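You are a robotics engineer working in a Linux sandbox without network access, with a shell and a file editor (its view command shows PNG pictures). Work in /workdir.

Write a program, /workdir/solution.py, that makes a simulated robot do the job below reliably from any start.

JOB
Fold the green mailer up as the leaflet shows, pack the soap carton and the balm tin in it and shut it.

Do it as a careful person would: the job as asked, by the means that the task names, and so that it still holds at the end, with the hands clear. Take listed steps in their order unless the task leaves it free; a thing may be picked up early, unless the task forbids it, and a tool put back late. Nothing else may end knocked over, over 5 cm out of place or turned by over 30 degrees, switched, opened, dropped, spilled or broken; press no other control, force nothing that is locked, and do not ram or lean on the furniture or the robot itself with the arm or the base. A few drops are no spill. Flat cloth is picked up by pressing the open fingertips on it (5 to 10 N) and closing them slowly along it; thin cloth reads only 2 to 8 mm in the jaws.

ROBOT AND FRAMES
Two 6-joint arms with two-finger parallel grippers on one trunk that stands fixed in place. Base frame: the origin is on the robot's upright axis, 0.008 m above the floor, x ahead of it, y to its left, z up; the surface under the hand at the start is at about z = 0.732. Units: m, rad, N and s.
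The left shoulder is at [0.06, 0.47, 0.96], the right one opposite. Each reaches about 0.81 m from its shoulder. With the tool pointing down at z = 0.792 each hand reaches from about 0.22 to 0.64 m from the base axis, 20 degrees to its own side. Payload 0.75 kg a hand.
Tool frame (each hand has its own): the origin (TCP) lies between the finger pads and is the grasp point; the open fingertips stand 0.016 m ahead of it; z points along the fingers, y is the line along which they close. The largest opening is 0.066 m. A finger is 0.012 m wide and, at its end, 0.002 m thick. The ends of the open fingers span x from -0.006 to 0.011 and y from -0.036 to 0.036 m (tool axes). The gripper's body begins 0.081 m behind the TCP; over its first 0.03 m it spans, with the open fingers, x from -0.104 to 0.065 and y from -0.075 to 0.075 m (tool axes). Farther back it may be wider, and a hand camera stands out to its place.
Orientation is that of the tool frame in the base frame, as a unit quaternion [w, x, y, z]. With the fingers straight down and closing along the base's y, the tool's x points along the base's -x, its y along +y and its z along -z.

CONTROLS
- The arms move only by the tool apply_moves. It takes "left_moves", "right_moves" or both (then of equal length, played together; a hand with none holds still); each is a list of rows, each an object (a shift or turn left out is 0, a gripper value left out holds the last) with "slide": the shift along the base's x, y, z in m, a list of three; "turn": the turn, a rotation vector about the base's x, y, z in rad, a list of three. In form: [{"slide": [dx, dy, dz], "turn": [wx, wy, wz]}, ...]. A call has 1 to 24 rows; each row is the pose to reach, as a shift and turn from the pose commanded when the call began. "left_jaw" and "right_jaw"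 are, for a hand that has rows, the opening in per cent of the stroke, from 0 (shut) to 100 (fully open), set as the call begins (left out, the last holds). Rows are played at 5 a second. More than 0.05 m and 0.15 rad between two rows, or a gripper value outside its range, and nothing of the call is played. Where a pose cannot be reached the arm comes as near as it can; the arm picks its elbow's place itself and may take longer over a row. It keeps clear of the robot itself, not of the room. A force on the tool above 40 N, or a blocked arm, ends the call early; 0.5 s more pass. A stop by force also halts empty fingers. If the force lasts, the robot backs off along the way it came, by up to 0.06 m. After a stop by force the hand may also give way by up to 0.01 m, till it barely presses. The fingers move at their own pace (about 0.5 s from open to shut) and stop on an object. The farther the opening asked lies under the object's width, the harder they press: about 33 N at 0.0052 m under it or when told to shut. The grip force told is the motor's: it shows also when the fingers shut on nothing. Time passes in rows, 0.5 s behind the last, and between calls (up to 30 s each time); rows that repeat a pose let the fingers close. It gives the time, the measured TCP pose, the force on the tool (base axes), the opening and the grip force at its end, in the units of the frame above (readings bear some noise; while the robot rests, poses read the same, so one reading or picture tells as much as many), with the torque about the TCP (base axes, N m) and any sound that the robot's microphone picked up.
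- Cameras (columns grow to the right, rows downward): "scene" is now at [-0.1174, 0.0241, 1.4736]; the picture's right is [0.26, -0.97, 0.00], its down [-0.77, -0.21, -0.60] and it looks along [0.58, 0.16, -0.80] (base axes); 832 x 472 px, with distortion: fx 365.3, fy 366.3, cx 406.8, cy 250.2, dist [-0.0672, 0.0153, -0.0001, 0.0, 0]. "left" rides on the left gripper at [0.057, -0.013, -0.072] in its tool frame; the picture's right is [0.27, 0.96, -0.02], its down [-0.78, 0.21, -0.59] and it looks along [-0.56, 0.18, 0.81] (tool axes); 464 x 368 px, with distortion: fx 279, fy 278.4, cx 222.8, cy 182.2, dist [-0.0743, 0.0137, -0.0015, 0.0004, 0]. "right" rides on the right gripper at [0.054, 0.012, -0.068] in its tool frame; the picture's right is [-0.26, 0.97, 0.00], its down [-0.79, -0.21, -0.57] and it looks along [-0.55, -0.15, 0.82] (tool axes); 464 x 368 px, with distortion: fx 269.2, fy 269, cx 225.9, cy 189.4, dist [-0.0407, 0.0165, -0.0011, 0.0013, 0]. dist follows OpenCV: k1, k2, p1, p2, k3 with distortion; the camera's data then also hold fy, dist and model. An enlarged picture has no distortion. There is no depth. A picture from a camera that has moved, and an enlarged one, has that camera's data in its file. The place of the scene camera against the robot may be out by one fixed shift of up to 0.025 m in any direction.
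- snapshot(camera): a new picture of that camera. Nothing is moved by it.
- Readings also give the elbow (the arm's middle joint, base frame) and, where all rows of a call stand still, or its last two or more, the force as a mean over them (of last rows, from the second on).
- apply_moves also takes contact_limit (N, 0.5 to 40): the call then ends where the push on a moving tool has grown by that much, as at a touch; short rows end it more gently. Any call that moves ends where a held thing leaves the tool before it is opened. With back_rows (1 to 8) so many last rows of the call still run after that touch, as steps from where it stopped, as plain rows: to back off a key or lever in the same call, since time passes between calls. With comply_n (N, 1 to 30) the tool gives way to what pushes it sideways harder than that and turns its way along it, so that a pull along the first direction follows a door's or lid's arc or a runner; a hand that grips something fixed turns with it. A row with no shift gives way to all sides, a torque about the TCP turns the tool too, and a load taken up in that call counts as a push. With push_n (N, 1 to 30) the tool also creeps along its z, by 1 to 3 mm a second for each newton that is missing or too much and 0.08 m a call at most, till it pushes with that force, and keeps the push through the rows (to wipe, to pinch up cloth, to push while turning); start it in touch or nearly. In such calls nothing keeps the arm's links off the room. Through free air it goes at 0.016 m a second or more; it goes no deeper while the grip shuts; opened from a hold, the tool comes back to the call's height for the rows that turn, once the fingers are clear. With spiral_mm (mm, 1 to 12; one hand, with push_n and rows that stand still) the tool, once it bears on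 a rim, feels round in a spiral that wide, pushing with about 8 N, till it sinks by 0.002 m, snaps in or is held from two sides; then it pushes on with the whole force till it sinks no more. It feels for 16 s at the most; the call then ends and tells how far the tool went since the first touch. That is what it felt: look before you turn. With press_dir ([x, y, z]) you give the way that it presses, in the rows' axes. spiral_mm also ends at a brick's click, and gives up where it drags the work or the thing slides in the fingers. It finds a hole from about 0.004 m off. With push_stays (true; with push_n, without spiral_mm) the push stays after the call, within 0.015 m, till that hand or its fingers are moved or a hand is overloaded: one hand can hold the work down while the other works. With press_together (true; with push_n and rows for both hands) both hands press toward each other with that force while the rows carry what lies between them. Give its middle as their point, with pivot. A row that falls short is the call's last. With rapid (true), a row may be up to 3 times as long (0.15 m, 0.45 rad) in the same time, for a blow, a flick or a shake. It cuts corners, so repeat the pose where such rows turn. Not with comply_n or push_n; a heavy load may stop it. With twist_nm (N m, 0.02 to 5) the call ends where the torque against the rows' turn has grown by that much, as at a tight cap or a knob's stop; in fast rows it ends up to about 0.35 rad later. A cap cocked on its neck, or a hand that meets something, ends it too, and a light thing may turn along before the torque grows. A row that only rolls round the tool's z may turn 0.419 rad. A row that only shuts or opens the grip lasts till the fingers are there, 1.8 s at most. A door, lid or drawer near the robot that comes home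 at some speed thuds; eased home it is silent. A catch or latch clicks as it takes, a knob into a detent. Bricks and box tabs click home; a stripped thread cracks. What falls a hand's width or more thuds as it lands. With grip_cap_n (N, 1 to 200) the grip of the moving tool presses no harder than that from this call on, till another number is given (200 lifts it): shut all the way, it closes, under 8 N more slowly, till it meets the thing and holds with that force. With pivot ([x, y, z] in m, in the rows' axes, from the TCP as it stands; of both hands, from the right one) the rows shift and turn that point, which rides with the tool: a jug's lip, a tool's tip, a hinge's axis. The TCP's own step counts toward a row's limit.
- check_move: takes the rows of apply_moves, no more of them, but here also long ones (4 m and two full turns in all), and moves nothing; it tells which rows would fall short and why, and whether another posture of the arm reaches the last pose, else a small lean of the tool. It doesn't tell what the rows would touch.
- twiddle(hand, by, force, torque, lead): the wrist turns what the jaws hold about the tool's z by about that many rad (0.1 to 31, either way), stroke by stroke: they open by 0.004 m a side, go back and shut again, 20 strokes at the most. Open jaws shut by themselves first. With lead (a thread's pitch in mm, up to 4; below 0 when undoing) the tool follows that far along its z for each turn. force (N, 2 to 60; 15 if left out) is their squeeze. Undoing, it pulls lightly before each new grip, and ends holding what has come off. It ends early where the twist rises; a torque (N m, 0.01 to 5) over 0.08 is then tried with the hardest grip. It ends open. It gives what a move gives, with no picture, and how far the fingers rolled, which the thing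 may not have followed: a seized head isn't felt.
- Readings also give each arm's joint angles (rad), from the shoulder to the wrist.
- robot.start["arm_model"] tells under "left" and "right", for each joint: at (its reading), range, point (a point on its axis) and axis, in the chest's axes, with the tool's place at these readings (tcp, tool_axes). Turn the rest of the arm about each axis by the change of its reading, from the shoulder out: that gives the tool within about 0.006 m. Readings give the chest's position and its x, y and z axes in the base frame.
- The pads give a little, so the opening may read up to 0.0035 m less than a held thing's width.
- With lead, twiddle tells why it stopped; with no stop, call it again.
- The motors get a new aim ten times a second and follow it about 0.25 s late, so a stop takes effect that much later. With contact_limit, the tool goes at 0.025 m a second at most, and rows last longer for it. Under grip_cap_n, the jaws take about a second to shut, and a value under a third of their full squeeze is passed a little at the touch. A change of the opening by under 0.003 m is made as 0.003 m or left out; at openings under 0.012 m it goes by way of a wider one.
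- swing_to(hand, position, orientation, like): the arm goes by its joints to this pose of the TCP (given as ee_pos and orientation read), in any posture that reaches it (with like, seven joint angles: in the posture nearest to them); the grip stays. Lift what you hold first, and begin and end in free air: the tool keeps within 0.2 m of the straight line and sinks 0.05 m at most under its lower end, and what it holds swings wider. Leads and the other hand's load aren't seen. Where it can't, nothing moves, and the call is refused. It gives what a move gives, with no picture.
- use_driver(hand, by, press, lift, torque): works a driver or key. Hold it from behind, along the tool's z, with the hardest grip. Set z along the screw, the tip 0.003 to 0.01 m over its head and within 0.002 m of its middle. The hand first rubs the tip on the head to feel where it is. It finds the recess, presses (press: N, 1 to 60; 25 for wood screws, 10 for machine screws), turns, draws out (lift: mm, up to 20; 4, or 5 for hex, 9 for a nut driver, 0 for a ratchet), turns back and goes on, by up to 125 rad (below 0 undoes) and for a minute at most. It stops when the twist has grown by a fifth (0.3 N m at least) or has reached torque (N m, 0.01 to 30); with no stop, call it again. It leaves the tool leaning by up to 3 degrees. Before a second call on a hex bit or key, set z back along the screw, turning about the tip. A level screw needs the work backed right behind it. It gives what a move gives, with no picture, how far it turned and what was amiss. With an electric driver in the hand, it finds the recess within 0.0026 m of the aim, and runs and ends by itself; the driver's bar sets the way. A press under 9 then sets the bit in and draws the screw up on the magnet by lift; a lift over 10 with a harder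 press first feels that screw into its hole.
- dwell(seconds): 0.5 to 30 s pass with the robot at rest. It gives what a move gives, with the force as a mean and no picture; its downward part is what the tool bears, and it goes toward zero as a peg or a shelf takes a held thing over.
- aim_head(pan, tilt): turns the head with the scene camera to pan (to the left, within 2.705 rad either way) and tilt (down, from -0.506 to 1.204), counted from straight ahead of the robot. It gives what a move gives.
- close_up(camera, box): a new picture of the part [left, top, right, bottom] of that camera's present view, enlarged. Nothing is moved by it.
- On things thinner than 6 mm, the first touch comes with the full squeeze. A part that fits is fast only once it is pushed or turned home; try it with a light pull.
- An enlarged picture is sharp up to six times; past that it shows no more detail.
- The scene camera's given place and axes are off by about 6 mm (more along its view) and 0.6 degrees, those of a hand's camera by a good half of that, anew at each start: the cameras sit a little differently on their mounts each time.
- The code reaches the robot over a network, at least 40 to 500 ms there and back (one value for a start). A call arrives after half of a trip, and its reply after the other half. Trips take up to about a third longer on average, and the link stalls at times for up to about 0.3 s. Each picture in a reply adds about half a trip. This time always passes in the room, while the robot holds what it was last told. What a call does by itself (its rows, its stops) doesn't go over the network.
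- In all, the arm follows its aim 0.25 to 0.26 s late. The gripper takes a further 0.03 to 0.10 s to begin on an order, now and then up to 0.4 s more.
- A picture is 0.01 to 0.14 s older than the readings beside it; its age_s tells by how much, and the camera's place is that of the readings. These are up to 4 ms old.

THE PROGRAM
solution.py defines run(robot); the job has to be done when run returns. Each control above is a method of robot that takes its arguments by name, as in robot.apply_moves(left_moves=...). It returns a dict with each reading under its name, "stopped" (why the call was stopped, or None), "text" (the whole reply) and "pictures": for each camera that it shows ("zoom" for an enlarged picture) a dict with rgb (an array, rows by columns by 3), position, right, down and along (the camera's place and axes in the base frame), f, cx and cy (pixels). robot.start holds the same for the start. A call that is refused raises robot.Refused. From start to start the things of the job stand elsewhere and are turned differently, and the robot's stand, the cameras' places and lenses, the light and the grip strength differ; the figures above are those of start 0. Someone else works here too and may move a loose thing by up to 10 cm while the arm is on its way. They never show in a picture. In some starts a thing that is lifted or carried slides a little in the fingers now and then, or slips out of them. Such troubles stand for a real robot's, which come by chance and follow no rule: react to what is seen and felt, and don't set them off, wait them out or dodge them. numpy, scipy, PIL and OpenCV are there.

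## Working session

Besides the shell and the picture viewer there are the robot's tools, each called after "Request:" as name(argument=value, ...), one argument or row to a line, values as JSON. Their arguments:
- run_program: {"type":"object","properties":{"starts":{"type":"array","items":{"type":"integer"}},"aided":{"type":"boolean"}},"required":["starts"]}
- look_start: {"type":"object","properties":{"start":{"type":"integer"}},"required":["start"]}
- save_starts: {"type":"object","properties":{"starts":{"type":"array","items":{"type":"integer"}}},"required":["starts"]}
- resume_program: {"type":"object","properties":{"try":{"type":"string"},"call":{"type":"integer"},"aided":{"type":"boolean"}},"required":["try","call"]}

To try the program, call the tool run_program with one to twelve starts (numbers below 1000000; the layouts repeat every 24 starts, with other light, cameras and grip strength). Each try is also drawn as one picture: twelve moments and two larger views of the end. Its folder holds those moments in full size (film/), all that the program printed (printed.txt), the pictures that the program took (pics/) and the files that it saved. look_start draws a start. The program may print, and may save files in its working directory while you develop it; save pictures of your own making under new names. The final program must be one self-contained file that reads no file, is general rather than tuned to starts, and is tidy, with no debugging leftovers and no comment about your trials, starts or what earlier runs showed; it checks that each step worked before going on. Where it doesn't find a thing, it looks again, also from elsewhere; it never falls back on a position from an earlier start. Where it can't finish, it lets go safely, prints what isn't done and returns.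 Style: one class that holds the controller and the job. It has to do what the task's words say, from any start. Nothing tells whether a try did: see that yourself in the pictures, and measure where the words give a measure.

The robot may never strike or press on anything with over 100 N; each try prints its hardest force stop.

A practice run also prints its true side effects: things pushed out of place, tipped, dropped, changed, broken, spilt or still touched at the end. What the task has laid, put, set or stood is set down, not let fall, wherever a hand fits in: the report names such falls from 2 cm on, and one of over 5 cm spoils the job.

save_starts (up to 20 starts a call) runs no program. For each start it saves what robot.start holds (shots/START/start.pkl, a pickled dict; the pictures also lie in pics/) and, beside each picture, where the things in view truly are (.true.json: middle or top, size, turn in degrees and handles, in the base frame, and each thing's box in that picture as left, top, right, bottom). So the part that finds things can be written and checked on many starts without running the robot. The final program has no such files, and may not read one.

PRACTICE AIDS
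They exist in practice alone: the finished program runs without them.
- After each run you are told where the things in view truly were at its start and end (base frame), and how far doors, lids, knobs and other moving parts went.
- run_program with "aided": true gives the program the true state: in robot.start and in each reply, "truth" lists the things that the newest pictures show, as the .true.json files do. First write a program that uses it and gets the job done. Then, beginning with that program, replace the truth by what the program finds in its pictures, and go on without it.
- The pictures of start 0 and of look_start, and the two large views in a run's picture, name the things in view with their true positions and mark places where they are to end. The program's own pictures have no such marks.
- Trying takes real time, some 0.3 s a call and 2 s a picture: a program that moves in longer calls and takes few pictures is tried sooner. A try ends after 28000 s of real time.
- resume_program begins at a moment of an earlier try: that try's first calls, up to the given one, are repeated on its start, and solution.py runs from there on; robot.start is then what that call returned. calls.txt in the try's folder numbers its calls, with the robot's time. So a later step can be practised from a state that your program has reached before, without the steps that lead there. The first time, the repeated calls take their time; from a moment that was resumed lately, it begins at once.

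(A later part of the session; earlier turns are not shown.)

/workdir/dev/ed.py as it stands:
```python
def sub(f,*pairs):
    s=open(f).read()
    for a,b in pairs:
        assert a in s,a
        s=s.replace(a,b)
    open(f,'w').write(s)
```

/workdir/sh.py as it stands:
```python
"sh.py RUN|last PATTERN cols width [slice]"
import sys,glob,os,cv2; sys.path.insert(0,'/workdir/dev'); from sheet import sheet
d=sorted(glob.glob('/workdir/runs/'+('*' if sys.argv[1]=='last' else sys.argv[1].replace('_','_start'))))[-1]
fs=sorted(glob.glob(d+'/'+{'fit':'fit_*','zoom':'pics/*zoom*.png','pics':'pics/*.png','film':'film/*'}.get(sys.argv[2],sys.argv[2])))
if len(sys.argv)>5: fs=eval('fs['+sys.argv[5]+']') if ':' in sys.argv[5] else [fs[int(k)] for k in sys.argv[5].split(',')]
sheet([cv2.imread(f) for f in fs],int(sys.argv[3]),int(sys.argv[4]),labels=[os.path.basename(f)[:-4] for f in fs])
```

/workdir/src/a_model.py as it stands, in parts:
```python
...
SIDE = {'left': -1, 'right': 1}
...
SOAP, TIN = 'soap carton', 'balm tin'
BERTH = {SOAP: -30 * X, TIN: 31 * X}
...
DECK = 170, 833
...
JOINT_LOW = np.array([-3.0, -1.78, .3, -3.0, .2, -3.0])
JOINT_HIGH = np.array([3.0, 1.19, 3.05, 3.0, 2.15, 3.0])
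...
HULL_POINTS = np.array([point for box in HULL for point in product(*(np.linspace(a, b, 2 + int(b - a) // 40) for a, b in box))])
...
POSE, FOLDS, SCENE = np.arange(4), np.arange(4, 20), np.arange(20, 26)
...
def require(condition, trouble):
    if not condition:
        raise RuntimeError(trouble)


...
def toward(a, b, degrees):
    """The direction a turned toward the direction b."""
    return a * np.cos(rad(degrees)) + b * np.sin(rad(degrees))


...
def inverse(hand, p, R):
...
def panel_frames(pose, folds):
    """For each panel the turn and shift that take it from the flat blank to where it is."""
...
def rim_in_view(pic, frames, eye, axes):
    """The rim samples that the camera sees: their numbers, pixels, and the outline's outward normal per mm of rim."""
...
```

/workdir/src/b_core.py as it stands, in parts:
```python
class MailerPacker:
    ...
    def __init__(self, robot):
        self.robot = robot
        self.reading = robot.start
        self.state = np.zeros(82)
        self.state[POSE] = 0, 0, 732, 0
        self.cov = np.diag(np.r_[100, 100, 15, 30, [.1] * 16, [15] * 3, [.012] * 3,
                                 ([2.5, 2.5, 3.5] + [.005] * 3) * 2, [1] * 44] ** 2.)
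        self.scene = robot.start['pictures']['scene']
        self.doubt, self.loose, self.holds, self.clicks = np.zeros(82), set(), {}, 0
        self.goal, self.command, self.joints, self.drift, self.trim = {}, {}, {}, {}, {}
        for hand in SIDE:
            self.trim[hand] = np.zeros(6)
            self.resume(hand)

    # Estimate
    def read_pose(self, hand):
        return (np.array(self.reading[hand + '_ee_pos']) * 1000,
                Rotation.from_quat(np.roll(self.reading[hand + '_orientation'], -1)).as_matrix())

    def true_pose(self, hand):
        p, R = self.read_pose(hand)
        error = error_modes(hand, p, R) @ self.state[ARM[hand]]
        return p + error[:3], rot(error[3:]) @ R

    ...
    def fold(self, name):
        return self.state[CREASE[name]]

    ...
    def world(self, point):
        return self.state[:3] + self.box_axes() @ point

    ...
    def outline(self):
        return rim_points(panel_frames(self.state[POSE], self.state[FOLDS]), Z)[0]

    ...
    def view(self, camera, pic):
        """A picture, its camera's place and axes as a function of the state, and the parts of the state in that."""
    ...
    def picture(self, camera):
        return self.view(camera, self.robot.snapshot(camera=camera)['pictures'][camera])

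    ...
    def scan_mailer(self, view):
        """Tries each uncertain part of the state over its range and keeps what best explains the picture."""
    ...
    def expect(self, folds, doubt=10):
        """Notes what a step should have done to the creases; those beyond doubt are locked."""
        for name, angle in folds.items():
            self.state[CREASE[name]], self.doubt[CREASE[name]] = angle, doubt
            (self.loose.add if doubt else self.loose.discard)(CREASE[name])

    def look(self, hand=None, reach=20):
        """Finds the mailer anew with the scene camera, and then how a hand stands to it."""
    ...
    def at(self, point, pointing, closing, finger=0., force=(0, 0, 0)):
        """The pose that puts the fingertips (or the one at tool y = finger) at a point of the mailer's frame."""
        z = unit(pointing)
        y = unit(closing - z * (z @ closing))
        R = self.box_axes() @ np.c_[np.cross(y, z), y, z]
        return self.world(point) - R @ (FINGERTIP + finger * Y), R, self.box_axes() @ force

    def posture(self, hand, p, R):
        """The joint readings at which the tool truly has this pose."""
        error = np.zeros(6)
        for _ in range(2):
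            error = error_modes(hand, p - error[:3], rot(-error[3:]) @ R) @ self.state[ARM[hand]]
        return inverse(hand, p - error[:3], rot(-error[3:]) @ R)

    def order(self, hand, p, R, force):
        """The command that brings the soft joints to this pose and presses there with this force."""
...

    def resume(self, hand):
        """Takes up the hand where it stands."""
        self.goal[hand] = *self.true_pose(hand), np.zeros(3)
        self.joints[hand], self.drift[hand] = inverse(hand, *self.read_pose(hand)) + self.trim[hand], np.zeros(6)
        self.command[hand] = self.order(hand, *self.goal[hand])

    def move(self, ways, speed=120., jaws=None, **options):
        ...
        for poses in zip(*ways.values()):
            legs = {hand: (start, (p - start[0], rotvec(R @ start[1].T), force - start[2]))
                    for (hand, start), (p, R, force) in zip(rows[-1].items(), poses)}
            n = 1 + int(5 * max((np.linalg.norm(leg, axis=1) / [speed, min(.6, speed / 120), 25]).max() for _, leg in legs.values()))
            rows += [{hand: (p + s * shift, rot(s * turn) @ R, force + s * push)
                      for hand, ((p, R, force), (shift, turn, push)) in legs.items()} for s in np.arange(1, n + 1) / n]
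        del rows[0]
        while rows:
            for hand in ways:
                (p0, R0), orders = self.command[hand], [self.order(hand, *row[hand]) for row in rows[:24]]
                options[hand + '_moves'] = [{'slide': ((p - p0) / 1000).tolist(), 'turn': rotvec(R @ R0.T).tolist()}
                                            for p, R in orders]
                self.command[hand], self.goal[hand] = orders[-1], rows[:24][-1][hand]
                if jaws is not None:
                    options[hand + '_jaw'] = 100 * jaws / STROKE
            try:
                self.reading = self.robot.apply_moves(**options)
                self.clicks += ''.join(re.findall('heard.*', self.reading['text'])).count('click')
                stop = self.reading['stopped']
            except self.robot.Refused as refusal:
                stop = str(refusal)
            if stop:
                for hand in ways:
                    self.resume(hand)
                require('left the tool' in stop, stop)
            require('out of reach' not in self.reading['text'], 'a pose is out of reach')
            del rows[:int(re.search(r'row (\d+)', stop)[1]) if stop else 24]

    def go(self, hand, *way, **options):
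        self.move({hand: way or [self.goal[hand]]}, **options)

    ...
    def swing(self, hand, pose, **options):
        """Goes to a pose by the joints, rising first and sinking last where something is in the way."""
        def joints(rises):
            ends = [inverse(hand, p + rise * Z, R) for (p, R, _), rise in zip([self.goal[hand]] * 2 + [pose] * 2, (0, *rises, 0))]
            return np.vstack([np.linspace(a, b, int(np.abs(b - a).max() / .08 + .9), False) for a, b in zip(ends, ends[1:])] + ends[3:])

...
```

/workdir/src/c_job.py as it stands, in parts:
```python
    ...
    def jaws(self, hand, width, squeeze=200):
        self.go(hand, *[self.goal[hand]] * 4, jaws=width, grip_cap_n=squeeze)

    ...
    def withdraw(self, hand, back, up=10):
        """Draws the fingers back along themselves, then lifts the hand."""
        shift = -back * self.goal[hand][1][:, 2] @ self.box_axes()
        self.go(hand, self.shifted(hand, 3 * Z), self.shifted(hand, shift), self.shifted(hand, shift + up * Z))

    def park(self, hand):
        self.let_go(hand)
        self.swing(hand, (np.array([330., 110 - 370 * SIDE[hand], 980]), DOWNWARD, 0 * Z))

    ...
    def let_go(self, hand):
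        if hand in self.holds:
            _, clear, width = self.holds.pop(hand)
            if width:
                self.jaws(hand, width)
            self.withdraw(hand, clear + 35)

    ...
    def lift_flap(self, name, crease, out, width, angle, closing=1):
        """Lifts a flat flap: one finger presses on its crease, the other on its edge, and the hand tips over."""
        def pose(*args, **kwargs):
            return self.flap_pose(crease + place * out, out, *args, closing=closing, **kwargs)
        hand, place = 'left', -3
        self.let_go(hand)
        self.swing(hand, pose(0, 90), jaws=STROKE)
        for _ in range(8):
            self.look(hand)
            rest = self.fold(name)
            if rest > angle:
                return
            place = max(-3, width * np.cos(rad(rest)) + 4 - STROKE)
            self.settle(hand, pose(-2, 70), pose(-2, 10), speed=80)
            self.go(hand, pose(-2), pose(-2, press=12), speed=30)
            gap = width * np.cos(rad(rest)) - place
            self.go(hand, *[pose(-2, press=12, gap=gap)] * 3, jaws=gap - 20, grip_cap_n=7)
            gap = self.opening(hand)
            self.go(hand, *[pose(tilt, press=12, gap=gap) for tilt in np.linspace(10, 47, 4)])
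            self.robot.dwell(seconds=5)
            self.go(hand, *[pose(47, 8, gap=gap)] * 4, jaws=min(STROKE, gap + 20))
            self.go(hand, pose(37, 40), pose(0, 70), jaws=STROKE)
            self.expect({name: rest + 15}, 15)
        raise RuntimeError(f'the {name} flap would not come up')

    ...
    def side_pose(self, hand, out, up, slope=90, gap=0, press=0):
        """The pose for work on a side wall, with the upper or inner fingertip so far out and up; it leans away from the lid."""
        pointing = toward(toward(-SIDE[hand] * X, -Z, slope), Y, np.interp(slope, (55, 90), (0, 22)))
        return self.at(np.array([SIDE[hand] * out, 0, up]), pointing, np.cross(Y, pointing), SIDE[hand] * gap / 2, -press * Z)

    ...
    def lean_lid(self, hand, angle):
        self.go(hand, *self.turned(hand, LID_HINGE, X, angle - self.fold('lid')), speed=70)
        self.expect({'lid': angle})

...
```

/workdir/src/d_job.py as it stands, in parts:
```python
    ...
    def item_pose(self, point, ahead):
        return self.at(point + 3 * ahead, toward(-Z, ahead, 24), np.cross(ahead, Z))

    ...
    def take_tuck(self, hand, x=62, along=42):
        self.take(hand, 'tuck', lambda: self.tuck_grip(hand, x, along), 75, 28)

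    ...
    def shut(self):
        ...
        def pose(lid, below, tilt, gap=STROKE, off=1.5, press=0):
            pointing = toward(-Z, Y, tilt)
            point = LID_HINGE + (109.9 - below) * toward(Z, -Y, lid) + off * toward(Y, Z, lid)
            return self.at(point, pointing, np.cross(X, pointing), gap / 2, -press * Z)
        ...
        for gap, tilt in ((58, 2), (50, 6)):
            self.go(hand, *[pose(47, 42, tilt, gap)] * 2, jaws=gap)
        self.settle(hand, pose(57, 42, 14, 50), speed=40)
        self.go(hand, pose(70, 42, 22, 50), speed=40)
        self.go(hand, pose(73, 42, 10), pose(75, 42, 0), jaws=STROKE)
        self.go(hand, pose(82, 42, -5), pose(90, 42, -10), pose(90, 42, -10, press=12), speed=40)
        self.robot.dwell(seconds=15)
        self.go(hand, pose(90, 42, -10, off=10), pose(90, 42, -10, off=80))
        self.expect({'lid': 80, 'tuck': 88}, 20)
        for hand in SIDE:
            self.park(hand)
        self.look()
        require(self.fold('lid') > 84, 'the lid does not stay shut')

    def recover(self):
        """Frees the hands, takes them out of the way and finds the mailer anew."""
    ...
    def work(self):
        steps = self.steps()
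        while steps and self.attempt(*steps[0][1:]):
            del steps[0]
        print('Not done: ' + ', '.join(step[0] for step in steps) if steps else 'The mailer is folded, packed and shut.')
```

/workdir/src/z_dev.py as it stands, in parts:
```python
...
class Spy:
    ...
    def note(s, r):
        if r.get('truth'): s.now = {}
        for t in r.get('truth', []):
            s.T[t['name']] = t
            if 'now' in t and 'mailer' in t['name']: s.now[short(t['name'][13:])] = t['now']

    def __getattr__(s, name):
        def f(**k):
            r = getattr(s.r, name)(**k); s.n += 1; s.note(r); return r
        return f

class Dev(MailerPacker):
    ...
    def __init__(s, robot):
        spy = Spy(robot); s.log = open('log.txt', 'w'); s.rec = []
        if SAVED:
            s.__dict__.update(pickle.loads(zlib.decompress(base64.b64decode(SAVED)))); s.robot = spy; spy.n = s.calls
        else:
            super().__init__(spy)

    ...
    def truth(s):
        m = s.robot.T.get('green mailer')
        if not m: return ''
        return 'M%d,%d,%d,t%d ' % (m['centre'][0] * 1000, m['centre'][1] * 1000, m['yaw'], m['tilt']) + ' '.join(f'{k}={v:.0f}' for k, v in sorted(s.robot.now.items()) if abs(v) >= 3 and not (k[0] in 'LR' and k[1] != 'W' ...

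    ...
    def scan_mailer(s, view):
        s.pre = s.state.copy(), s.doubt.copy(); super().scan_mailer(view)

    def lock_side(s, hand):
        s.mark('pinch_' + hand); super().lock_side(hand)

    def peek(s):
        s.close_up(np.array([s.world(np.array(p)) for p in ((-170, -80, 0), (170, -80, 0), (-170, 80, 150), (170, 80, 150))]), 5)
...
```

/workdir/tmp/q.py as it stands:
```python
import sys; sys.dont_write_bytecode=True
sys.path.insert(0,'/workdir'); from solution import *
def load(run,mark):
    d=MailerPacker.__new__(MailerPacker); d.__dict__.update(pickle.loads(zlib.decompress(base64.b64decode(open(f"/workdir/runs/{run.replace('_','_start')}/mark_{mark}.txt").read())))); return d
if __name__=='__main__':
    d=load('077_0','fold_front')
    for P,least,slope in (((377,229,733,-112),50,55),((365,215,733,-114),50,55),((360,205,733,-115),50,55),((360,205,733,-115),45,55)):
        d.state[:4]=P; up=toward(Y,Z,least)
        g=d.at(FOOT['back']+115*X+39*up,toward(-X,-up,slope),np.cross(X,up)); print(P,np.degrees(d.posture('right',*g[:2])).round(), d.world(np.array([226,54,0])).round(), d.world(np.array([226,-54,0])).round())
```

```bash
cd /workdir && cat > tmp/q2.py <<'EOF'
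from q import *
np.set_printoptions(precision=2, suppress=True, linewidth=200)
for run in ('080_0','080_2','080_4','080_6','080_7','080_8'):
    d=load(run,'fold_left_side'); print(run,'trim',(d.trim['left']*1e3).round(),(d.trim['right']*1e3).round())
    for P in ((350,100,-47),(350,110,-44),(340,95,-40),(340,90,-30),(335,95,-47)):
        d.state[[0,1,3]]=P; out=[]
        for h in (5,40,90):
            q=d.posture('right',*d.item_pose(BERTH[SOAP]+h*Z-(8*Y if h==90 else 0),Y)[:2]); m=np.minimum(q-JOINT_LOW,JOINT_HIGH-q); out.append('q%d %.2f'%(m.argmin(),m.min()))
        g=d.item_pose(BERTH[SOAP]+5*Z,Y); q=d.posture('right',g[0]+g[1]@[20,0,-95],g[1]);m=np.minimum(q-JOINT_LOW,JOINT_HIGH-q); out.append('insp q%d %.2f'%(m.argmin(),m.min()))
        g=d.side_pose('left',90,10); q=d.posture('left',*g[:2]); m=np.minimum(q-JOINT_LOW,JOINT_HIGH-q)
        hull=HULL_POINTS@g[1].T+g[0]
        print('  ',P,out,'L q%d %.2f'%(m.argmin(),m.min()),'deck %.0f'%np.maximum(hull[:,0]-DECK[0],hull[:,2]-DECK[1]).min(),'corner y %.0f x %.0f'%(d.world(np.array([93,-58,0]))[1],d.world(np.array([-93,-58,0]))[0]), 'far x %.0f'%d.outline()[:,0].max())
EOF
cd tmp && python3 q2.py
```

```text
080_0 trim [ 23.  -1. -10.   2.  17.  -6.] [-3. -1.  3.  3.  3. -6.]
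   (350, 100, -47) ['q1 0.08', 'q1 0.14', 'q1 0.25', 'insp q1 0.31'] L q1 0.61 deck 25 corner y -8 x 244 far x 515
   (350, 110, -44) ['q1 0.04', 'q1 0.11', 'q1 0.22', 'insp q1 0.29'] L q1 0.62 deck 21 corner y 4 x 243 far x 517
   (340, 95, -40) ['q1 0.15', 'q1 0.21', 'q5 0.26', 'insp q5 0.27'] L q1 0.58 deck 9 corner y -9 x 231 far x 508
   (340, 90, -30) ['q5 0.02', 'q5 0.01', 'q5 0.01', 'insp q5 0.01'] L q1 0.53 deck 3 corner y -7 x 230 far x 508
   (335, 95, -47) ['q1 0.12', 'q1 0.19', 'q1 0.29', 'insp q1 0.35'] L q1 0.61 deck 10 corner y -13 x 229 far x 500
080_2 trim [-59. -58.  68. -57. -75. 103.] [-12.  52.   2.  -6.  69. -51.]
   (350, 100, -47) ['q1 0.10', 'q1 0.16', 'q1 0.27', 'insp q1 0.33'] L q1 0.60 deck 25 corner y -8 x 244 far x 515
   (350, 110, -44) ['q1 0.06', 'q1 0.13', 'q1 0.24', 'insp q1 0.31'] L q1 0.61 deck 21 corner y 4 x 243 far x 516
   (340, 95, -40) ['q1 0.16', 'q1 0.23', 'q5 0.32', 'insp q5 0.33'] L q1 0.57 deck 9 corner y -9 x 231 far x 508
   (340, 90, -30) ['q5 0.08', 'q5 0.07', 'q5 0.06', 'insp q5 0.07'] L q1 0.52 deck 3 corner y -7 x 230 far x 507
   (335, 95, -47) ['q1 0.14', 'q1 0.20', 'q1 0.31', 'insp q1 0.37'] L q1 0.60 deck 10 corner y -13 x 229 far x 500
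080_4 trim [ 15.  -3. -17.   8.  20. -20.] [ 1. -1.  2. -4. -1.  1.]
   (350, 100, -47) ['q1 0.12', 'q1 0.18', 'q1 0.29', 'insp q1 0.35'] L q4 0.63 deck 25 corner y -8 x 244 far x 510
   (350, 110, -44) ['q1 0.09', 'q1 0.15', 'q1 0.26', 'insp q1 0.33'] L q4 0.64 deck 21 corner y 4 x 243 far x 511
   (340, 95, -40) ['q1 0.19', 'q1 0.26', 'q5 0.29', 'insp q5 0.30'] L q5 0.60 deck 12 corner y -9 x 231 far x 505
   (340, 90, -30) ['q5 0.05', 'q5 0.04', 'q5 0.04', 'insp q5 0.04'] L q5 0.48 deck 3 corner y -7 x 230 far x 505
   (335, 95, -47) ['q1 0.17', 'q1 0.23', 'q1 0.33', 'insp q1 0.39'] L q4 0.64 deck 17 corner y -13 x 229 far x 497
080_6 trim [ 19.  -0. -14.   2.  19. -14.] [  0.   0.   4.   8.   4. -13.]
   (350, 100, -47) ['q1 0.12', 'q1 0.18', 'q1 0.29', 'insp q1 0.35'] L q1 0.65 deck 25 corner y -8 x 244 far x 512
   (350, 110, -44) ['q1 0.09', 'q1 0.15', 'q1 0.26', 'insp q1 0.33'] L q1 0.65 deck 21 corner y 4 x 243 far x 514
   (340, 95, -40) ['q1 0.19', 'q1 0.25', 'q5 0.33', 'insp q5 0.35'] L q1 0.62 deck 12 corner y -9 x 231 far x 505
   (340, 90, -30) ['q5 0.10', 'q5 0.09', 'q5 0.08', 'insp q5 0.09'] L q5 0.56 deck 3 corner y -7 x 230 far x 506
   (335, 95, -47) ['q1 0.17', 'q1 0.23', 'q1 0.33', 'insp q1 0.39'] L q1 0.65 deck 17 corner y -13 x 229 far x 497
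080_7 trim [ 10. -10.   1.  -4.  10.   0.] [-2. -3.  4.  6. -2. -3.]
   (350, 100, -47) ['q1 0.10', 'q1 0.16', 'q1 0.27', 'insp q1 0.33'] L q1 0.63 deck 25 corner y -8 x 244 far x 510
   (350, 110, -44) ['q1 0.07', 'q1 0.13', 'q1 0.24', 'insp q5 0.27'] L q1 0.63 deck 21 corner y 4 x 243 far x 512
   (340, 95, -40) ['q1 0.17', 'q5 0.20', 'q5 0.19', 'insp q5 0.20'] L q1 0.60 deck 12 corner y -9 x 231 far x 505
   (340, 90, -30) ['q5 -0.05', 'q5 -0.06', 'q5 -0.07', 'insp q5 -0.06'] L q5 0.54 deck 3 corner y -7 x 230 far x 505
   (335, 95, -47) ['q1 0.14', 'q1 0.21', 'q1 0.31', 'insp q1 0.37'] L q1 0.63 deck 12 corner y -13 x 229 far x 497
080_8 trim [  6. -10.  -5.  -2.   8.  -9.] [ 2.  1.  0.  5.  2. -3.]
   (350, 100, -47) ['q1 0.12', 'q1 0.18', 'q1 0.29', 'insp q1 0.35'] L q1 0.61 deck 25 corner y -8 x 244 far x 509
   (350, 110, -44) ['q1 0.09', 'q1 0.15', 'q1 0.27', 'insp q1 0.33'] L q1 0.62 deck 21 corner y 4 x 243 far x 511
   (340, 95, -40) ['q1 0.19', 'q1 0.25', 'q5 0.33', 'insp q5 0.34'] L q1 0.58 deck 8 corner y -9 x 231 far x 504
   (340, 90, -30) ['q5 0.09', 'q5 0.08', 'q5 0.07', 'insp q5 0.08'] L q1 0.53 deck 3 corner y -7 x 230 far x 505
   (335, 95, -47) ['q1 0.16', 'q1 0.23', 'q1 0.34', 'insp q1 0.39'] L q1 0.61 deck 10 corner y -13 x 229 far x 494
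```

```bash
cd /workdir && ./lg 080_0 405 450 150; echo; ./lg 080_6 415 445 150; ./lg 080_0 308 322 150
```

```text
405 withdraw l -174,-15,231 e-1,-2,-2 F0,8,-8 w19.8 g0 M357,116,-84,t0 LW=94 RW=89 b=91 f=90 lid=13 tuck=84
406 fit 153/195 356,114,732,-84 off 1,2,1,0 t0 lid=14 tuck=85 LW=93 RW=108(#89)
408 swing l 2,40,232 e2,8,5 F21,19,4 w65.7 g0 M357,116,-84,t0 LW=94 RW=89 b=91 f=90 lid=13 tuck=84
409 shut l 2,22,197 e2,2,1 F18,17,0 w65.7 g0 M357,116,-84,t0 LW=94 RW=89 b=91 f=90 lid=13 tuck=84
410 shut l 0,9,173 e0,1,1 F17,15,0 w65.7 g0 M357,116,-84,t0 LW=94 RW=89 b=91 f=90 lid=13 tuck=84
411 shut l 0,4,163 e0,4,2 F16,15,-1 w65.7 g1 M357,116,-84,t0 LW=94 RW=89 b=91 f=90 lid=16 tuck=84
412 shut l 1,-14,143 e1,2,3 F15,11,-2 w65.9 g0 M350,115,-85,t0 LW=94 RW=89 b=91 f=90 lid=24 tuck=84
413 shut l 2,-24,118 e2,1,4 F13,9,0 w66.1 g1 M350,115,-85,t0 LW=94 RW=89 b=91 f=90 lid=38 tuck=93
414 shut l 2,-23,111 e2,-2,0 F13,8,0 w58.1 g1 M347,115,-85,t0 LW=94 RW=89 b=91 f=90 lid=42 tuck=105
415 shut l 2,-20,109 e2,-3,0 F10,6,0 w50.2 g1 M344,115,-85,t0 LW=94 RW=89 b=91 f=90 lid=40 tuck=119
416 shut l 3,-24,100 e3,0,3 F12,4,1 w49.7 g2 M342,114,-85,t0 LW=94 RW=89 b=91 f=90 lid=46 tuck=123
417 shut l 3,-33,81 e3,-3,1 F3,0,8 w49.7 g2 M342,114,-85,t0 LW=94 RW=89 b=91 f=90 lid=65 tuck=119
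418 shut l 2,-41,84 e2,1,1 F-9,-3,4 w65.9 g0 M341,114,-85,t0 LW=94 RW=89 b=91 f=90 lid=69 tuck=104
419 shut l 1,-45,71 e1,-1,-1 F6,4,18 w65.7 g0 M341,115,-85,t0 LW=94 RW=89 b=91 f=89 lid=91 tuck=88
421 shut l -2,-46,144 e-2,-2,-6 F0,0,-8 w65.5 g0 M339,116,-85,t0 LW=94 RW=89 b=91 f=89 lid=91 tuck=88
423 swing l -368,-7,229 e-1,-13,-3 F2,10,3 w65.5 g0 M339,116,-85,t0 LW=94 RW=89
424 swing r 369,-66,233 e-1,0,1 F7,-8,-4 w0.0 g25 M339,116,-85,t0 LW=94 RW=89
425 fit 126/159 337,114,732,-85 off 2,2,1,-0 t0 lid=39 tuck=122 LW=97 RW=106(#89)
425 ! Trouble: the lid does not stay shut
426 relax l -367,7,228 e-1,-2,-1 F2,10,3 w65.5 g0 M339,116,-85,t0 LW=94 RW=89
427 relax r 370,-45,233 e0,0,0 F7,-8,-5 w0.0 g26 M339,116,-85,t0 LW=94 RW=89
428 withdraw r 369,-43,288 e-1,2,0 F0,-1,-7 w0.0 g26 M339,116,-85,t0 LW=94 RW=89
429 withdraw l -368,7,282 e-2,-2,-2 F0,1,-8 w65.5 g0 M339,116,-85,t0 LW=94 RW=89
430 swing l -367,21,229 e-1,-1,-3 F1,0,5 w65.5 g0 M339,116,-85,t0 LW=94 RW=89
431 swing r 371,-45,233 e0,1,1 F-2,1,6 w0.0 g26 M339,116,-85,t0 LW=94 RW=89
432 fit 129/162 337,114,732,-85 off 2,2,1,-0 t0 lid=39 tuck=122 LW=99 RW=104(#89)
433 withdraw l -365,21,295 e1,-1,3 F-1,2,-6 w65.5 g0 M339,116,-85,t0 LW=94 RW=89
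434 fit 128/161 337,114,732,-85 off 2,2,1,-0 t0 lid=39 tuck=122 LW=99 RW=99(#89)
436 swing l 10,-24,202 e10,0,-5 F-13,-8,-2 w65.5 g0 M339,116,-85,t0 LW=94 RW=89 b=91 f=89 lid=91 tuck=88
437 shut l 1,-28,170 e1,0,-2 F4,3,5 w65.5 g0 M339,116,-85,t0 LW=94 RW=89 b=91 f=89 lid=91 tuck=88
438 shut l 0,-31,147 e0,1,1 F2,2,5 w65.5 g0 M339,116,-85,t0 LW=94 RW=89 b=91 f=89 lid=91 tuck=88
439 shut l 0,-23,115 e0,2,1 F2,1,5 w65.5 g0 M339,116,-85,t0 LW=94 RW=89 b=91 f=89 lid=91 tuck=88
440 shut l -1,-22,110 e-1,-1,-1 F13,7,-3 w57.6 g0 M339,116,-85,t0 LW=94 RW=89 b=91 f=89 lid=91 tuck=88
441 shut l -1,-17,109 e-1,0,-1 F13,7,-3 w49.7 g0 M339,116,-85,t0 LW=94 RW=89 b=91 f=89 lid=91 tuck=88
442 shut l 0,-25,96 e0,-1,-1 F14,6,-4 w49.7 g0 M339,116,-85,t0 LW=94 RW=89 b=91 f=89 lid=91 tuck=88
443 shut l 3,-31,82 e3,-1,2 F2,1,5 w49.7 g0 M339,116,-85,t0 LW=94 RW=89 b=91 f=89 lid=91 tuck=88
444 shut l -1,-39,84 e-1,2,1 F-12,-5,0 w65.5 g0 M339,116,-85,t0 LW=94 RW=89 b=91 f=89 lid=91 tuck=88
445 shut l -3,-43,70 e-3,1,-2 F8,5,16 w65.3 g0 M339,116,-85,t0 LW=94 RW=89 b=91 f=89 lid=91 tuck=88
447 shut l -2,-42,146 e-2,2,-4 F1,0,-7 w65.5 g0 M339,116,-85,t0 LW=94 RW=89 b=91 f=89 lid=91 tuck=88
449 swing l -369,11,231 e-4,-11,-1 F1,10,0 w65.5 g0 M339,116,-85,t0 LW=94 RW=89
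450 swing r 371,-45,232 e0,1,0 F-2,2,5 w0.0 g26 M339,116,-85,t0 LW=94 RW=89

415 shut l 1,-44,70 e1,0,-1 F0,-2,19 w65.7 g0 M342,115,-86,t0 LW=93 RW=90 b=91 f=89 lid=91 tuck=88
417 shut l -2,-45,144 e-2,-1,-6 F1,0,-8 w66.0 g0 M341,117,-86,t0 LW=93 RW=90 b=91 f=89 lid=91 tuck=88
419 swing l -371,-8,219 e-3,-9,-3 F1,9,1 w66.0 g0 M341,117,-86,t0 LW=93 RW=90
420 swing r 370,-62,221 e0,-2,-1 F6,-8,-4 w0.0 g22 M341,117,-86,t0 LW=93 RW=90
421 !NOFIT 88/175 341,115,742,-87 off -0,2,0,1 t0 lid=88 tuck=120 LW=95 RW=90
421 ! Trouble: the mailer is not where it should be
422 relax l -371,-11,217 e-1,-3,-1 F1,10,2 w66.0 g0 M341,117,-86,t0 LW=93 RW=90
423 relax r 369,-62,221 e0,0,0 F5,-9,-4 w0.0 g22 M341,117,-86,t0 LW=93 RW=90
424 withdraw r 369,-60,276 e-1,2,0 F-1,1,-8 w0.0 g22 M341,117,-86,t0 LW=93 RW=90
425 withdraw l -372,-13,272 e-1,-3,-1 F0,0,-7 w66.0 g0 M341,117,-86,t0 LW=93 RW=90
426 swing l -369,-2,219 e-2,-3,-3 F0,2,4 w66.0 g0 M341,117,-86,t0 LW=93 RW=90
427 swing r 370,-60,222 e0,1,0 F0,2,6 w0.0 g22 M341,117,-86,t0 LW=93 RW=90
428 fit 90/151 341,115,742,-86 off 0,2,0,0 t0 lid=95 tuck=120 LW=94 RW=92
429 withdraw l -364,9,282 e1,-1,0 F-1,1,-7 w66.0 g0 M341,117,-86,t0 LW=93 RW=90
430 fit 94/150 341,115,742,-86 off 0,2,0,0 t0 lid=97 tuck=120 LW=94 RW=84(#90)
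431 swing l 10,-41,193 e10,-3,-5 F-10,-6,-1 w66.0 g0 M341,117,-86,t0 LW=93 RW=90 b=91 f=89 lid=91 tuck=88
432 shut l 2,-39,163 e2,0,-1 F2,1,5 w66.0 g0 M341,117,-86,t0 LW=93 RW=90 b=91 f=89 lid=91 tuck=88
433 shut l 0,-41,136 e0,0,0 F2,1,5 w66.0 g0 M341,117,-86,t0 LW=93 RW=90 b=91 f=89 lid=91 tuck=88
434 shut l 1,-25,113 e1,-1,-1 F-9,-6,1 w66.0 g0 M341,117,-86,t0 LW=93 RW=90 b=91 f=89 lid=91 tuck=88
435 shut l -1,-21,108 e-1,0,-3 F12,8,-3 w58.0 g0 M341,117,-86,t0 LW=93 RW=90 b=91 f=89 lid=91 tuck=88
436 shut l -1,-17,108 e-1,0,-1 F13,8,-4 w50.1 g0 M341,117,-86,t0 LW=93 RW=90 b=91 f=89 lid=91 tuck=88
437 shut l 0,-25,96 e0,-1,-1 F13,7,-4 w50.1 g0 M341,117,-86,t0 LW=93 RW=90 b=91 f=89 lid=91 tuck=88
438 shut l 1,-30,81 e1,0,1 F3,2,4 w50.1 g0 M341,117,-86,t0 LW=93 RW=90 b=91 f=89 lid=91 tuck=88
439 shut l 0,-40,84 e0,1,0 F-10,-6,0 w66.0 g0 M341,117,-86,t0 LW=93 RW=90 b=91 f=89 lid=91 tuck=88
440 shut l -3,-43,70 e-3,1,-2 F4,2,17 w65.5 g0 M341,117,-86,t0 LW=93 RW=90 b=91 f=89 lid=91 tuck=88
442 shut l -3,-43,147 e-3,1,-3 F1,1,-7 w66.0 g0 M341,117,-86,t0 LW=93 RW=90 b=91 f=89 lid=91 tuck=88
444 swing l -369,1,221 e-4,-9,-1 F1,10,1 w66.0 g0 M341,117,-86,t0 LW=93 RW=90
445 swing r 374,-40,222 e0,0,0 F-1,3,4 w0.0 g22 M341,117,-86,t0 LW=93 RW=90
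308 swing r 230,-272,226 e-2,-2,-6 F1,13,0 w66.1 g0 M357,93,-46,t0 f=89 lid=-23 tuck=20
308 ===== pack_soap_carton
309 fit 206/214 354,91,732,-46 off 3,2,1,0 t0 lid=-24 tuck=19
310 spot balm 360 0.76 [ 439. -102.] 0 local [198. -73.] true [441. -99. 749.] 28.0 0
311 swing r 215,-83,103 e0,-6,-3 F-3,-15,1 w66.1 g0 M357,93,-46,t0 b=89 f=89 lid=-23 tuck=20
312 spot balm 130 0.81 [441. -99.] 0 local [197. -69.] true [441. -99. 749.] 28.0 0
313 put_in r 207,-75,35 e1,-4,-3 F-1,-15,4 w66.1 g0 M357,93,-46,t0 b=89 f=89 lid=-23
314 put_in r 196,-68,12 e2,1,1 F-1,-14,6 w66.1 g0 M357,93,-46,t0 b=89 f=89 lid=-23
315 jaws r 196,-66,11 e1,2,0 F-3,-16,3 w0.0 g26 M357,93,-46,t0 b=89 f=89 lid=-23
315 ! Trouble: the fingers missed the balm tin
316 relax l -307,239,233 e-2,-2,-1 F8,7,1 w30.1 g0 M357,93,-46,t0 b=89 f=89 lid=-23
317 relax r 197,-64,11 e1,2,0 F0,-3,3 w0.0 g26 M357,93,-46,t0 b=89 f=89 lid=-23
318 withdraw l -309,238,288 e-4,-2,-1 F1,1,-8 w30.1 g0 M357,93,-46,t0 b=89 f=89 lid=-23
319 jaws r 197,-63,11 e1,3,0 F-1,-6,2 w66.1 g0 M357,93,-46,t0 b=89 f=89 lid=-23
320 withdraw r 232,-73,99 e2,3,-4 F0,-1,-8 w66.1 g0 M357,93,-46,t0 b=89 f=89 lid=-23 tuck=20
321 swing l -304,248,229 e-4,-1,-3 F-1,1,6 w30.1 g0 M357,93,-46,t0 b=89 f=89 lid=-23 tuck=20
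322 swing r 232,-258,237 e-2,6,5 F1,11,-1 w66.1 g0 M357,93,-46,t0 f=89 lid=-23 tuck=20
```

```bash
cd /workdir && ./lg 080_0 323 327 150; python3 - <<'EOF'
import cv2,glob,numpy as np
ims=[]
for r in (0,4,6,7,8):
    f=sorted(glob.glob(f'runs/080_start{r}/fit_*.jpg'))
    for g in ([x for x in f if '425' in x] if r==0 else [x for x in f if '421' in x] if r==6 else f[-1:]):
        im=cv2.imread(g); im=cv2.resize(im,(500,int(500*im.shape[0]/im.shape[1]))); ims.append(cv2.copyMakeBorder(im,0,max(0,520-im.shape[0]),0,0,0)[:520])
f=sorted(glob.glob(f'runs/080_start0/fit_406.jpg'))[0]; im=cv2.imread(f); im=cv2.resize(im,(500,int(500*im.shape[0]/im.shape[1]))); ims.append(cv2.copyMakeBorder(im,0,max(0,520-im.shape[0]),0,0,0)[:520])
cv2.imwrite('tmp/m.png',np.vstack([np.hstack(ims[:3]),np.hstack(ims[3:])]))
EOF
```

```text
323 fit 201/211 354,91,732,-46 off 3,2,1,0 t0 lid=-24 tuck=20
324 fit 202/213 354,91,732,-46 off 3,2,1,0 t0 lid=-24 tuck=20
325 spot balm 360 0.76 [368. -87.] 0 local [ 138. -114.] true [370. -83. 749.] 27.0 0
326 swing r 155,-122,103 e1,-4,-3 F-1,-13,3 w66.1 g0 M357,93,-46,t0 b=89 f=89 lid=-23
327 spot balm 130 0.82 [369. -84.] 0 local [ 136. -111.] true [370. -83. 749.] 27.0 0
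```

View /workdir/tmp/m.png

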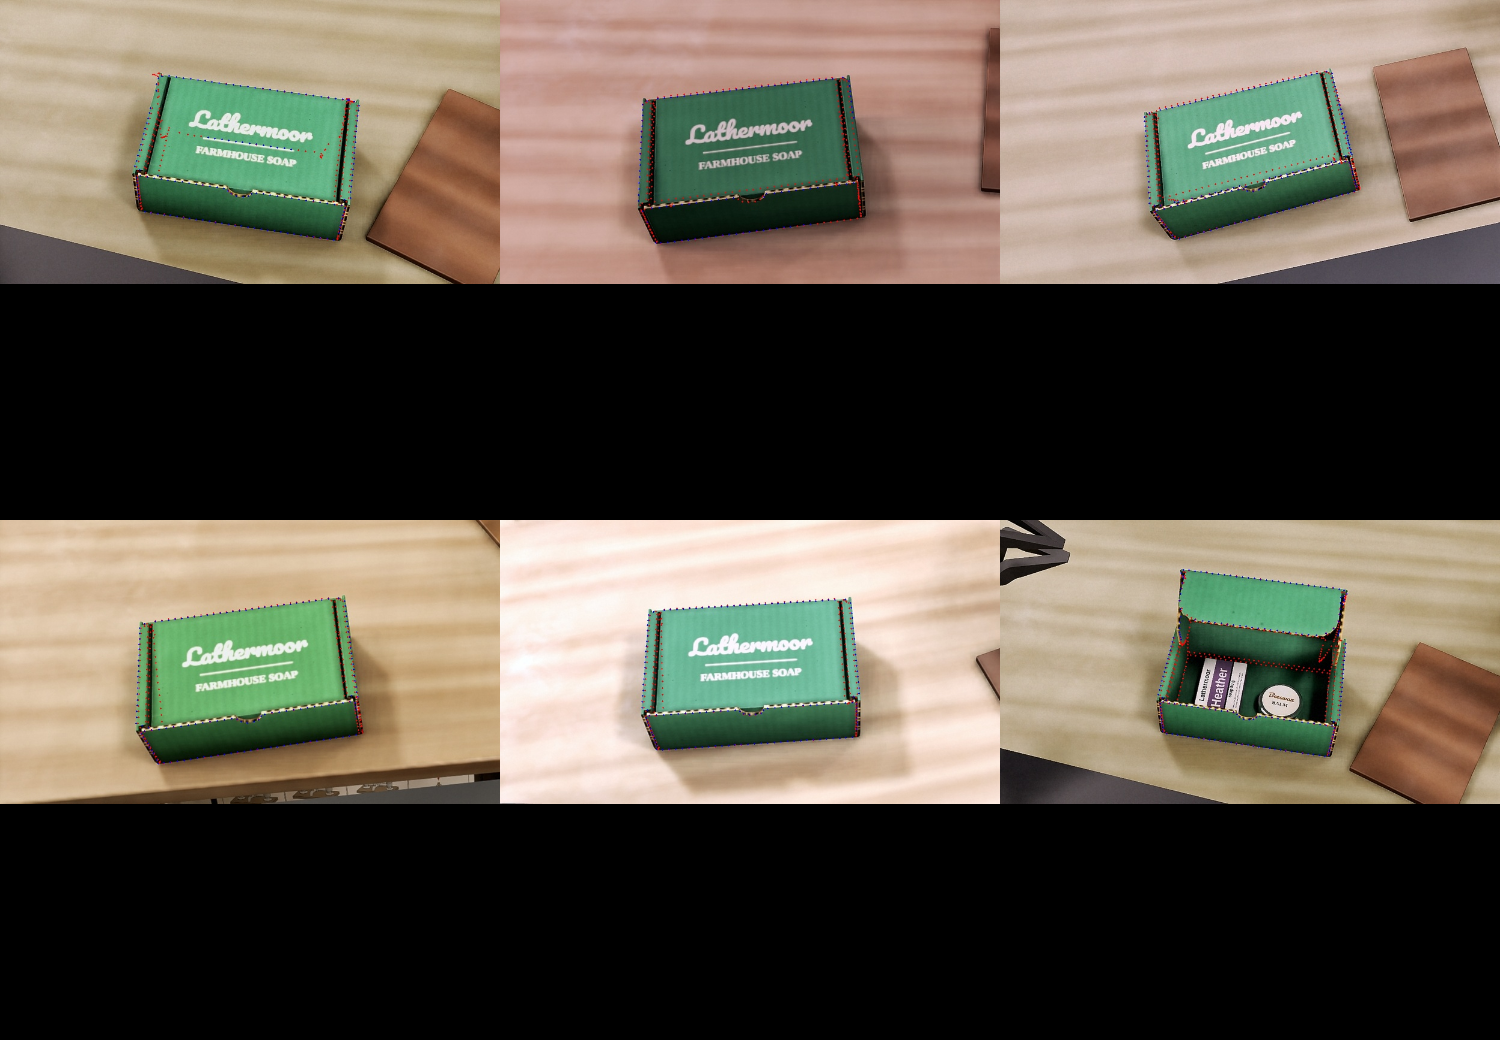

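```bash
cd /workdir && cat dev/ed.py && python3 - <<'EOF'
import sys; sys.path.insert(0,'dev'); sys.dont_write_bytecode=True
from ed import sub
sub('src/b_core.py',
("""        self.goal, self.command, self.joints, self.drift, self.trim = {}, {}, {}, {}, {}
        for hand in SIDE:
            self.trim[hand] = np.zeros(6)
            self.resume(hand)
""","""        self.goal, self.command, self.joints, self.drift = {}, {}, {}, {}
        self.trim = {hand: np.zeros(6) for hand in SIDE}
        self.resume(SIDE)
"""),
('''    def resume(self, hand):
        """Takes up the hand where it stands."""
        self.goal[hand] = *self.true_pose(hand), np.zeros(3)
        self.joints[hand], self.drift[hand] = inverse(hand, *self.read_pose(hand)) + self.trim[hand], np.zeros(6)
        self.command[hand] = self.order(hand, *self.goal[hand])
''','''    def resume(self, hands):
        """Takes up these hands where they stand, and gives both arms their commands outright, as a stop resets them."""
        for hand in hands:
            self.goal[hand] = *self.true_pose(hand), np.zeros(3)
            self.joints[hand], self.drift[hand] = inverse(hand, *self.read_pose(hand)) + self.trim[hand], np.zeros(6)
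            self.command[hand] = self.order(hand, *self.goal[hand])
        for hand, (p, R) in self.command.items():
            try:
                self.reading = self.robot.swing_to(hand=hand, position=(p / 1000).tolist(), like=self.reading[hand + '_joint angles'],
                                                   orientation=np.roll(Rotation.from_matrix(R).as_quat(), 1).tolist())
            except self.robot.Refused:
                self.command[hand] = self.read_pose(hand)
'''),
("""                stop = self.reading['stopped']
""","""                stop = self.reading['stopped'] or ''.join(re.findall('.*out of reach', self.reading['text']))
"""),
("""                for hand in ways:
                    self.resume(hand)
                require('left the tool' in stop, stop)
            require('out of reach' not in self.reading['text'], 'a pose is out of reach')
""","""                self.resume(ways)
                require('left the tool' in stop, stop)
"""))
sub('src/c_job.py',
("""            self.robot.dwell(seconds=5)
            self.go(hand, *[pose(47, 8, gap=gap)] * 4""","""            self.robot.dwell(seconds=5)
            self.go(hand, pose(47, 2, gap=gap))
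            self.go(hand, *[pose(47, 8, gap=gap)] * 4"""))
sub('src/d_job.py',
("""        self.expect({'lid': 80, 'tuck': 88}, 20)
        for hand in SIDE:
            self.park(hand)
        self.look()
        require(self.fold('lid') > 84, 'the lid does not stay shut')
""","""        self.check_lid(hand)

    def check_lid(self, hand):
        \"\"\"Looks at the box from its side, where a lid that has sprung up stands out.\"\"\"
        self.swing(hand, self.at(np.array([-190, -25, 110.]), toward(X, -Z, 60), Y))
        self.expect({'lid': 80}, 20)
        self.expect({'tuck': 88, 'left wing': 90, 'right wing': 90}, 1)
        self.doubt[POSE] = 10, 10, 0, 2
        self.scan_mailer(self.picture(hand))
        self.doubt[:] = 0
        self.park(hand)
        require(self.fold('lid') > 84, 'the lid does not stay shut')
"""))
sub('src/z_dev.py',
("""            r = getattr(s.r, name)(**k); s.n += 1; s.note(r); return r
""","""            try: r = getattr(s.r, name)(**k)
            except s.Refused as e: s.say('!refused', name, k.get('hand'), str(e)[:150]); raise
            s.n += 1; s.note(r)
            if r.get('stopped'): s.say('#stop', name, r['stopped'][:260])
            return r
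"""),
("spy = Spy(robot); s.log = open('log.txt', 'w'); s.rec = []","spy = Spy(robot); s.log = open('log.txt', 'w'); s.rec = []; spy.say = s.P; s.robot = spy"),
("""super().scan_mailer(view)
""","""super().scan_mailer(view)
        if len(view[2]) > 6:
            pic = view[0]; im = pic['rgb'][..., ::-1].copy()
            for uv in rim_in_view(pic, panel_frames(s.state[POSE], s.state[FOLDS]), *view[1](s.state))[1]: cv2.circle(im, tuple(np.int32(uv + .5)), 1, (0, 0, 255), -1)
            cv2.imwrite(f'side_{s.robot.n:03d}.jpg', im); s.P('side', s.state[POSE].round(), 'lid', s.fold('lid'), s.truth())
"""))
EOF
cat > jobs/s2.py <<'EOF'
def job(d):
    d.resume(SIDE)
    hand = 'left'
    d.take_tuck(hand); d.park('right'); d.lean_lid(hand, 40); d.robot.dwell(seconds=10); d.lean_lid(hand, 20); d.let_go(hand); d.withdraw(hand, 0, 60); d.jaws(hand, 66)
    try: d.check_lid(hand)
    except RuntimeError as e: d.P('!', e)
    d.recover()
    d.work()
EOF
./mk s2 080_6 fold_wing_right; grep -n "swing_to\|def apply" dry.py
```

```text
def sub(f,*pairs):
    s=open(f).read()
    for a,b in pairs:
        assert a in s,a
        s=s.replace(a,b)
    open(f,'w').write(s)
080_start6 call 393
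13:    def apply_moves(s,**k):
```

Request:
resume_program(
  try="080_start6",
  call=393,
  aided=true,
)

```text
start 6: the program ran to its end; ended at 1197 s after 40 calls; force stops 0; side effects: none; picture: runs/082_start6/film.png
truly, at the start (base frame, m): green mailer middle [0.312, 0.223, 0.744], turned -89.0 degrees; soap carton middle [0.3, -0.069, 0.761], turned 103.0 degrees; green mailer inside top [0.316, 0.223, 0.745], turned -89.0 degrees; balm tin middle [0.39, -0.097, 0.759], turned 86.0 degrees; green mailer left back ear middle [0.398, 0.339, 0.744], turned to 0.0 degrees (shut 90.0, open 0.0); green mailer left wall top middle [0.311, 0.383, 0.744], turned to 0.0 degrees (shut 90.0, open 0.0); green mailer left outer wall middle [0.311, 0.348, 0.744], turned to -0.0 degrees (shut 90.0, open 0.0); green mailer left lid wing middle [0.486, 0.33, 0.744], turned to 0.0 degrees (shut 90.0, open 0.0); green mailer left inner wall middle [0.31, 0.417, 0.744], turned to 0.0 degrees (shut 90.0, open 0.0); order board middle [0.338, -0.08, 0.746], turned -88.0 degrees; green mailer back wall middle [0.4, 0.224, 0.744], turned to -0.0 degrees (shut 90.0, open 0.0); green mailer right inner wall middle [0.314, 0.029, 0.744], turned to 0.0 degrees (shut 90.0, open 0.0); green mailer lid middle [0.487, 0.225, 0.744], turned to -0.0 degrees (shut 90.0, open 0.0); green mailer right wall top middle [0.314, 0.063, 0.744], turned to 0.0 degrees (shut 90.0, open 0.0); green mailer left front ear middle [0.224, 0.337, 0.744], turned to -0.0 degrees (shut 90.0, open 0.0); green mailer right outer wall middle [0.313, 0.098, 0.744], turned to -0.0 degrees (shut 90.0, open 0.0)
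truly, at the end (base frame, m): green mailer middle [0.346, 0.119, 0.744], turned -85.0 degrees; soap carton middle [0.341, 0.154, 0.756], turned 2.0 degrees; green mailer inside top [0.35, 0.119, 0.745], turned -85.0 degrees; balm tin middle [0.346, 0.093, 0.754], turned -30.0 degrees; order board middle [0.345, -0.077, 0.746], turned -88.0 degrees; green mailer left wall top middle [0.338, 0.209, 0.807], turned to 83.7 degrees (shut 90.0, open 0.0); green mailer right wall top middle [0.354, 0.029, 0.807], turned to 79.9 degrees (shut 90.0, open 0.0); green mailer left outer wall middle [0.338, 0.212, 0.776], turned to 89.6 degrees (shut 90.0, open 0.0); green mailer left inner wall middle [0.338, 0.205, 0.777], turned to 95.6 degrees (shut 90.0, open 0.0); green mailer left lid wing middle [0.34, 0.199, 0.781], turned to 93.1 degrees (shut 90.0, open 0.0); green mailer right front ear middle [0.323, 0.026, 0.774], turned to 89.5 degrees (shut 90.0, open 0.0); green mailer right outer wall middle [0.355, 0.026, 0.776], turned to 89.6 degrees (shut 90.0, open 0.0); green mailer right inner wall middle [0.354, 0.033, 0.777], turned to 99.4 degrees (shut 90.0, open 0.0); green mailer right lid wing middle [0.354, 0.037, 0.781], turned to 90.1 degrees (shut 90.0, open 0.0); green mailer lid middle [0.346, 0.119, 0.805], turned to 91.1 degrees (shut 90.0, open 0.0); green mailer back wall middle [0.402, 0.124, 0.775], turned to 91.2 degrees (shut 90.0, open 0.0)
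truly, parts that move: green mailer left back ear turns from 90 (shut) to 0 (open) degrees: 0 at the start, -1.3 to 143 on the way, 89.5 at the end; green mailer left wall top turns from 90 (shut) to 0 (open) degrees: 0 at the start, -0.1 to 99.1 on the way, 83.7 at the end; green mailer left outer wall turns from 90 (shut) to 0 (open) degrees: -0 at the start, -0.2 to 90.4 on the way, 89.6 at the end; green mailer left lid wing turns from 90 (shut) to 0 (open) degrees: 0 at the start, 0 to 157 on the way, 93.1 at the end; green mailer left inner wall turns from 90 (shut) to 0 (open) degrees: 0 at the start, 0 to 99.4 on the way, 95.6 at the end; green mailer back wall turns from 90 (shut) to 0 (open) degrees: -0 at the start, -0 to 135.8 on the way, 91.2 at the end; green mailer right inner wall turns from 90 (shut) to 0 (open) degrees: 0 at the start, 0 to 105.1 on the way, 99.4 at the end; green mailer lid turns from 90 (shut) to 0 (open) degrees: -0 at the start, -45.5 to 91.2 on the way, 91.1 at the end
```

```bash
cd /workdir && sed -n 1,30p dry.py; grep -E '!|#|side|fit|===' runs/082_start6/log.txt | cut -c1-330; python3 sh.py 082_6 'side_*' 3 464
```

```text
"kinematic dry run: python3 dry.py START"
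import sys; sys.dont_write_bytecode=True
import sys,json,os,itertools,pickle; sys.path.insert(0,'/workdir'); os.chdir('/workdir/tmp')
import solution as S; from solution import *
PARTS=np.array([((-25,20),(-75,75),(90,115)),((-108,-62),(-23,23),(115,160)),((45,65),(-22,22),(88,108)),((-62,25),(-35,35),(113,240)),((-25,27),(-60,60),(50,90)),((-12,15),(-40,40),(15,50))],float)
PARTS[:,2]=16-PARTS[:,2,::-1]
PP=[np.array(list(itertools.product(*[np.linspace(a,b,max(2,int((b-a)/8))) for a,b in B]))) for B in PARTS]; PTS=np.vstack(PP); BODY=np.vstack(PP[:4])
dist=lambda P,parts:min(np.linalg.norm(P-np.clip(P,B[:,0],B[:,1]),axis=1).min() for B in parts)
class Dry:
    Refused=KeyError
    def __init__(s,i):
        s.start=pickle.load(open(f'/workdir/shots/{i}/start.pkl','rb')); s.start['truth']=json.load(open(f'/workdir/shots/{i}/pics/000_scene.true.json'))['things']; s.moved=False; s.swinging=False; s.c={}
    def apply_moves(s,**k):
        d=s.d; s.moved=True; r=dict(d.reading)
        for h in SIDE:
            if h+'_moves' not in k: continue
            rows=k[h+'_moves']; p0=d.command[h][0]-1000*np.array(rows[-1]['slide']); R0=rot(rows[-1]['turn']).T@d.command[h][1]; w={}; q0=inverse(h,p0,R0); o=d.goal[OTHER[h]]
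            for row in rows:
                p,R=p0+1000*np.array(row['slide'])-7*Z,rot(row['turn'])@R0; q=inverse(h,p,R); P=BODY@R.T+p
                for j in range(6):
                    if not JOINT_LOW[j]<q[j]<JOINT_HIGH[j]: w[f'q{j}']=round(q[j],2)
                if abs(q-q0).max()>.5: w['jump']=1
                q0=q
                if np.any((P[:,0]<180)&(P[:,2]<843)): w['deck']=1
                if P[:,2].min()<d.state[2]+8: w['table']=round(P[:,2].min()-d.state[2])
                g=dist((PTS[::3]@R.T+p-o[0])@o[1],PARTS)
                if g<15: w['hands']=min(round(g),w.get('hands',99))
                if s.swinging:
                    card=rim_points(panel_frames(d.state[POSE],d.state[FOLDS]),Z)[0]; g=dist((card-p)@R,np.r_[PARTS,[[(-5,12),(-30,30),(0,16)]]])
                    if g<10:
406 side [361. 119. 742. -84.] lid 21.333333333333332 M359,118,-84,t0 LW=93 RW=90 b=91 f=90 lid=12 tuck=84
407 ! the lid does not stay shut
414 fit 158/196 360,116,742,-84 off -1,2,0,0 t0 lid=14 tuck=84 LW=92 RW=95
416 fit 157/197 360,116,742,-84 off -1,2,0,0 t0 lid=14 tuck=84 LW=92 RW=95
432 side [348. 120. 742. -85.] lid 94.66666666666667 M346,119,-85,t0 LW=93 RW=90 b=91 f=89 lid=91 tuck=88
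433 ===== shut
433 ! The mailer is folded, packed and shut.
```

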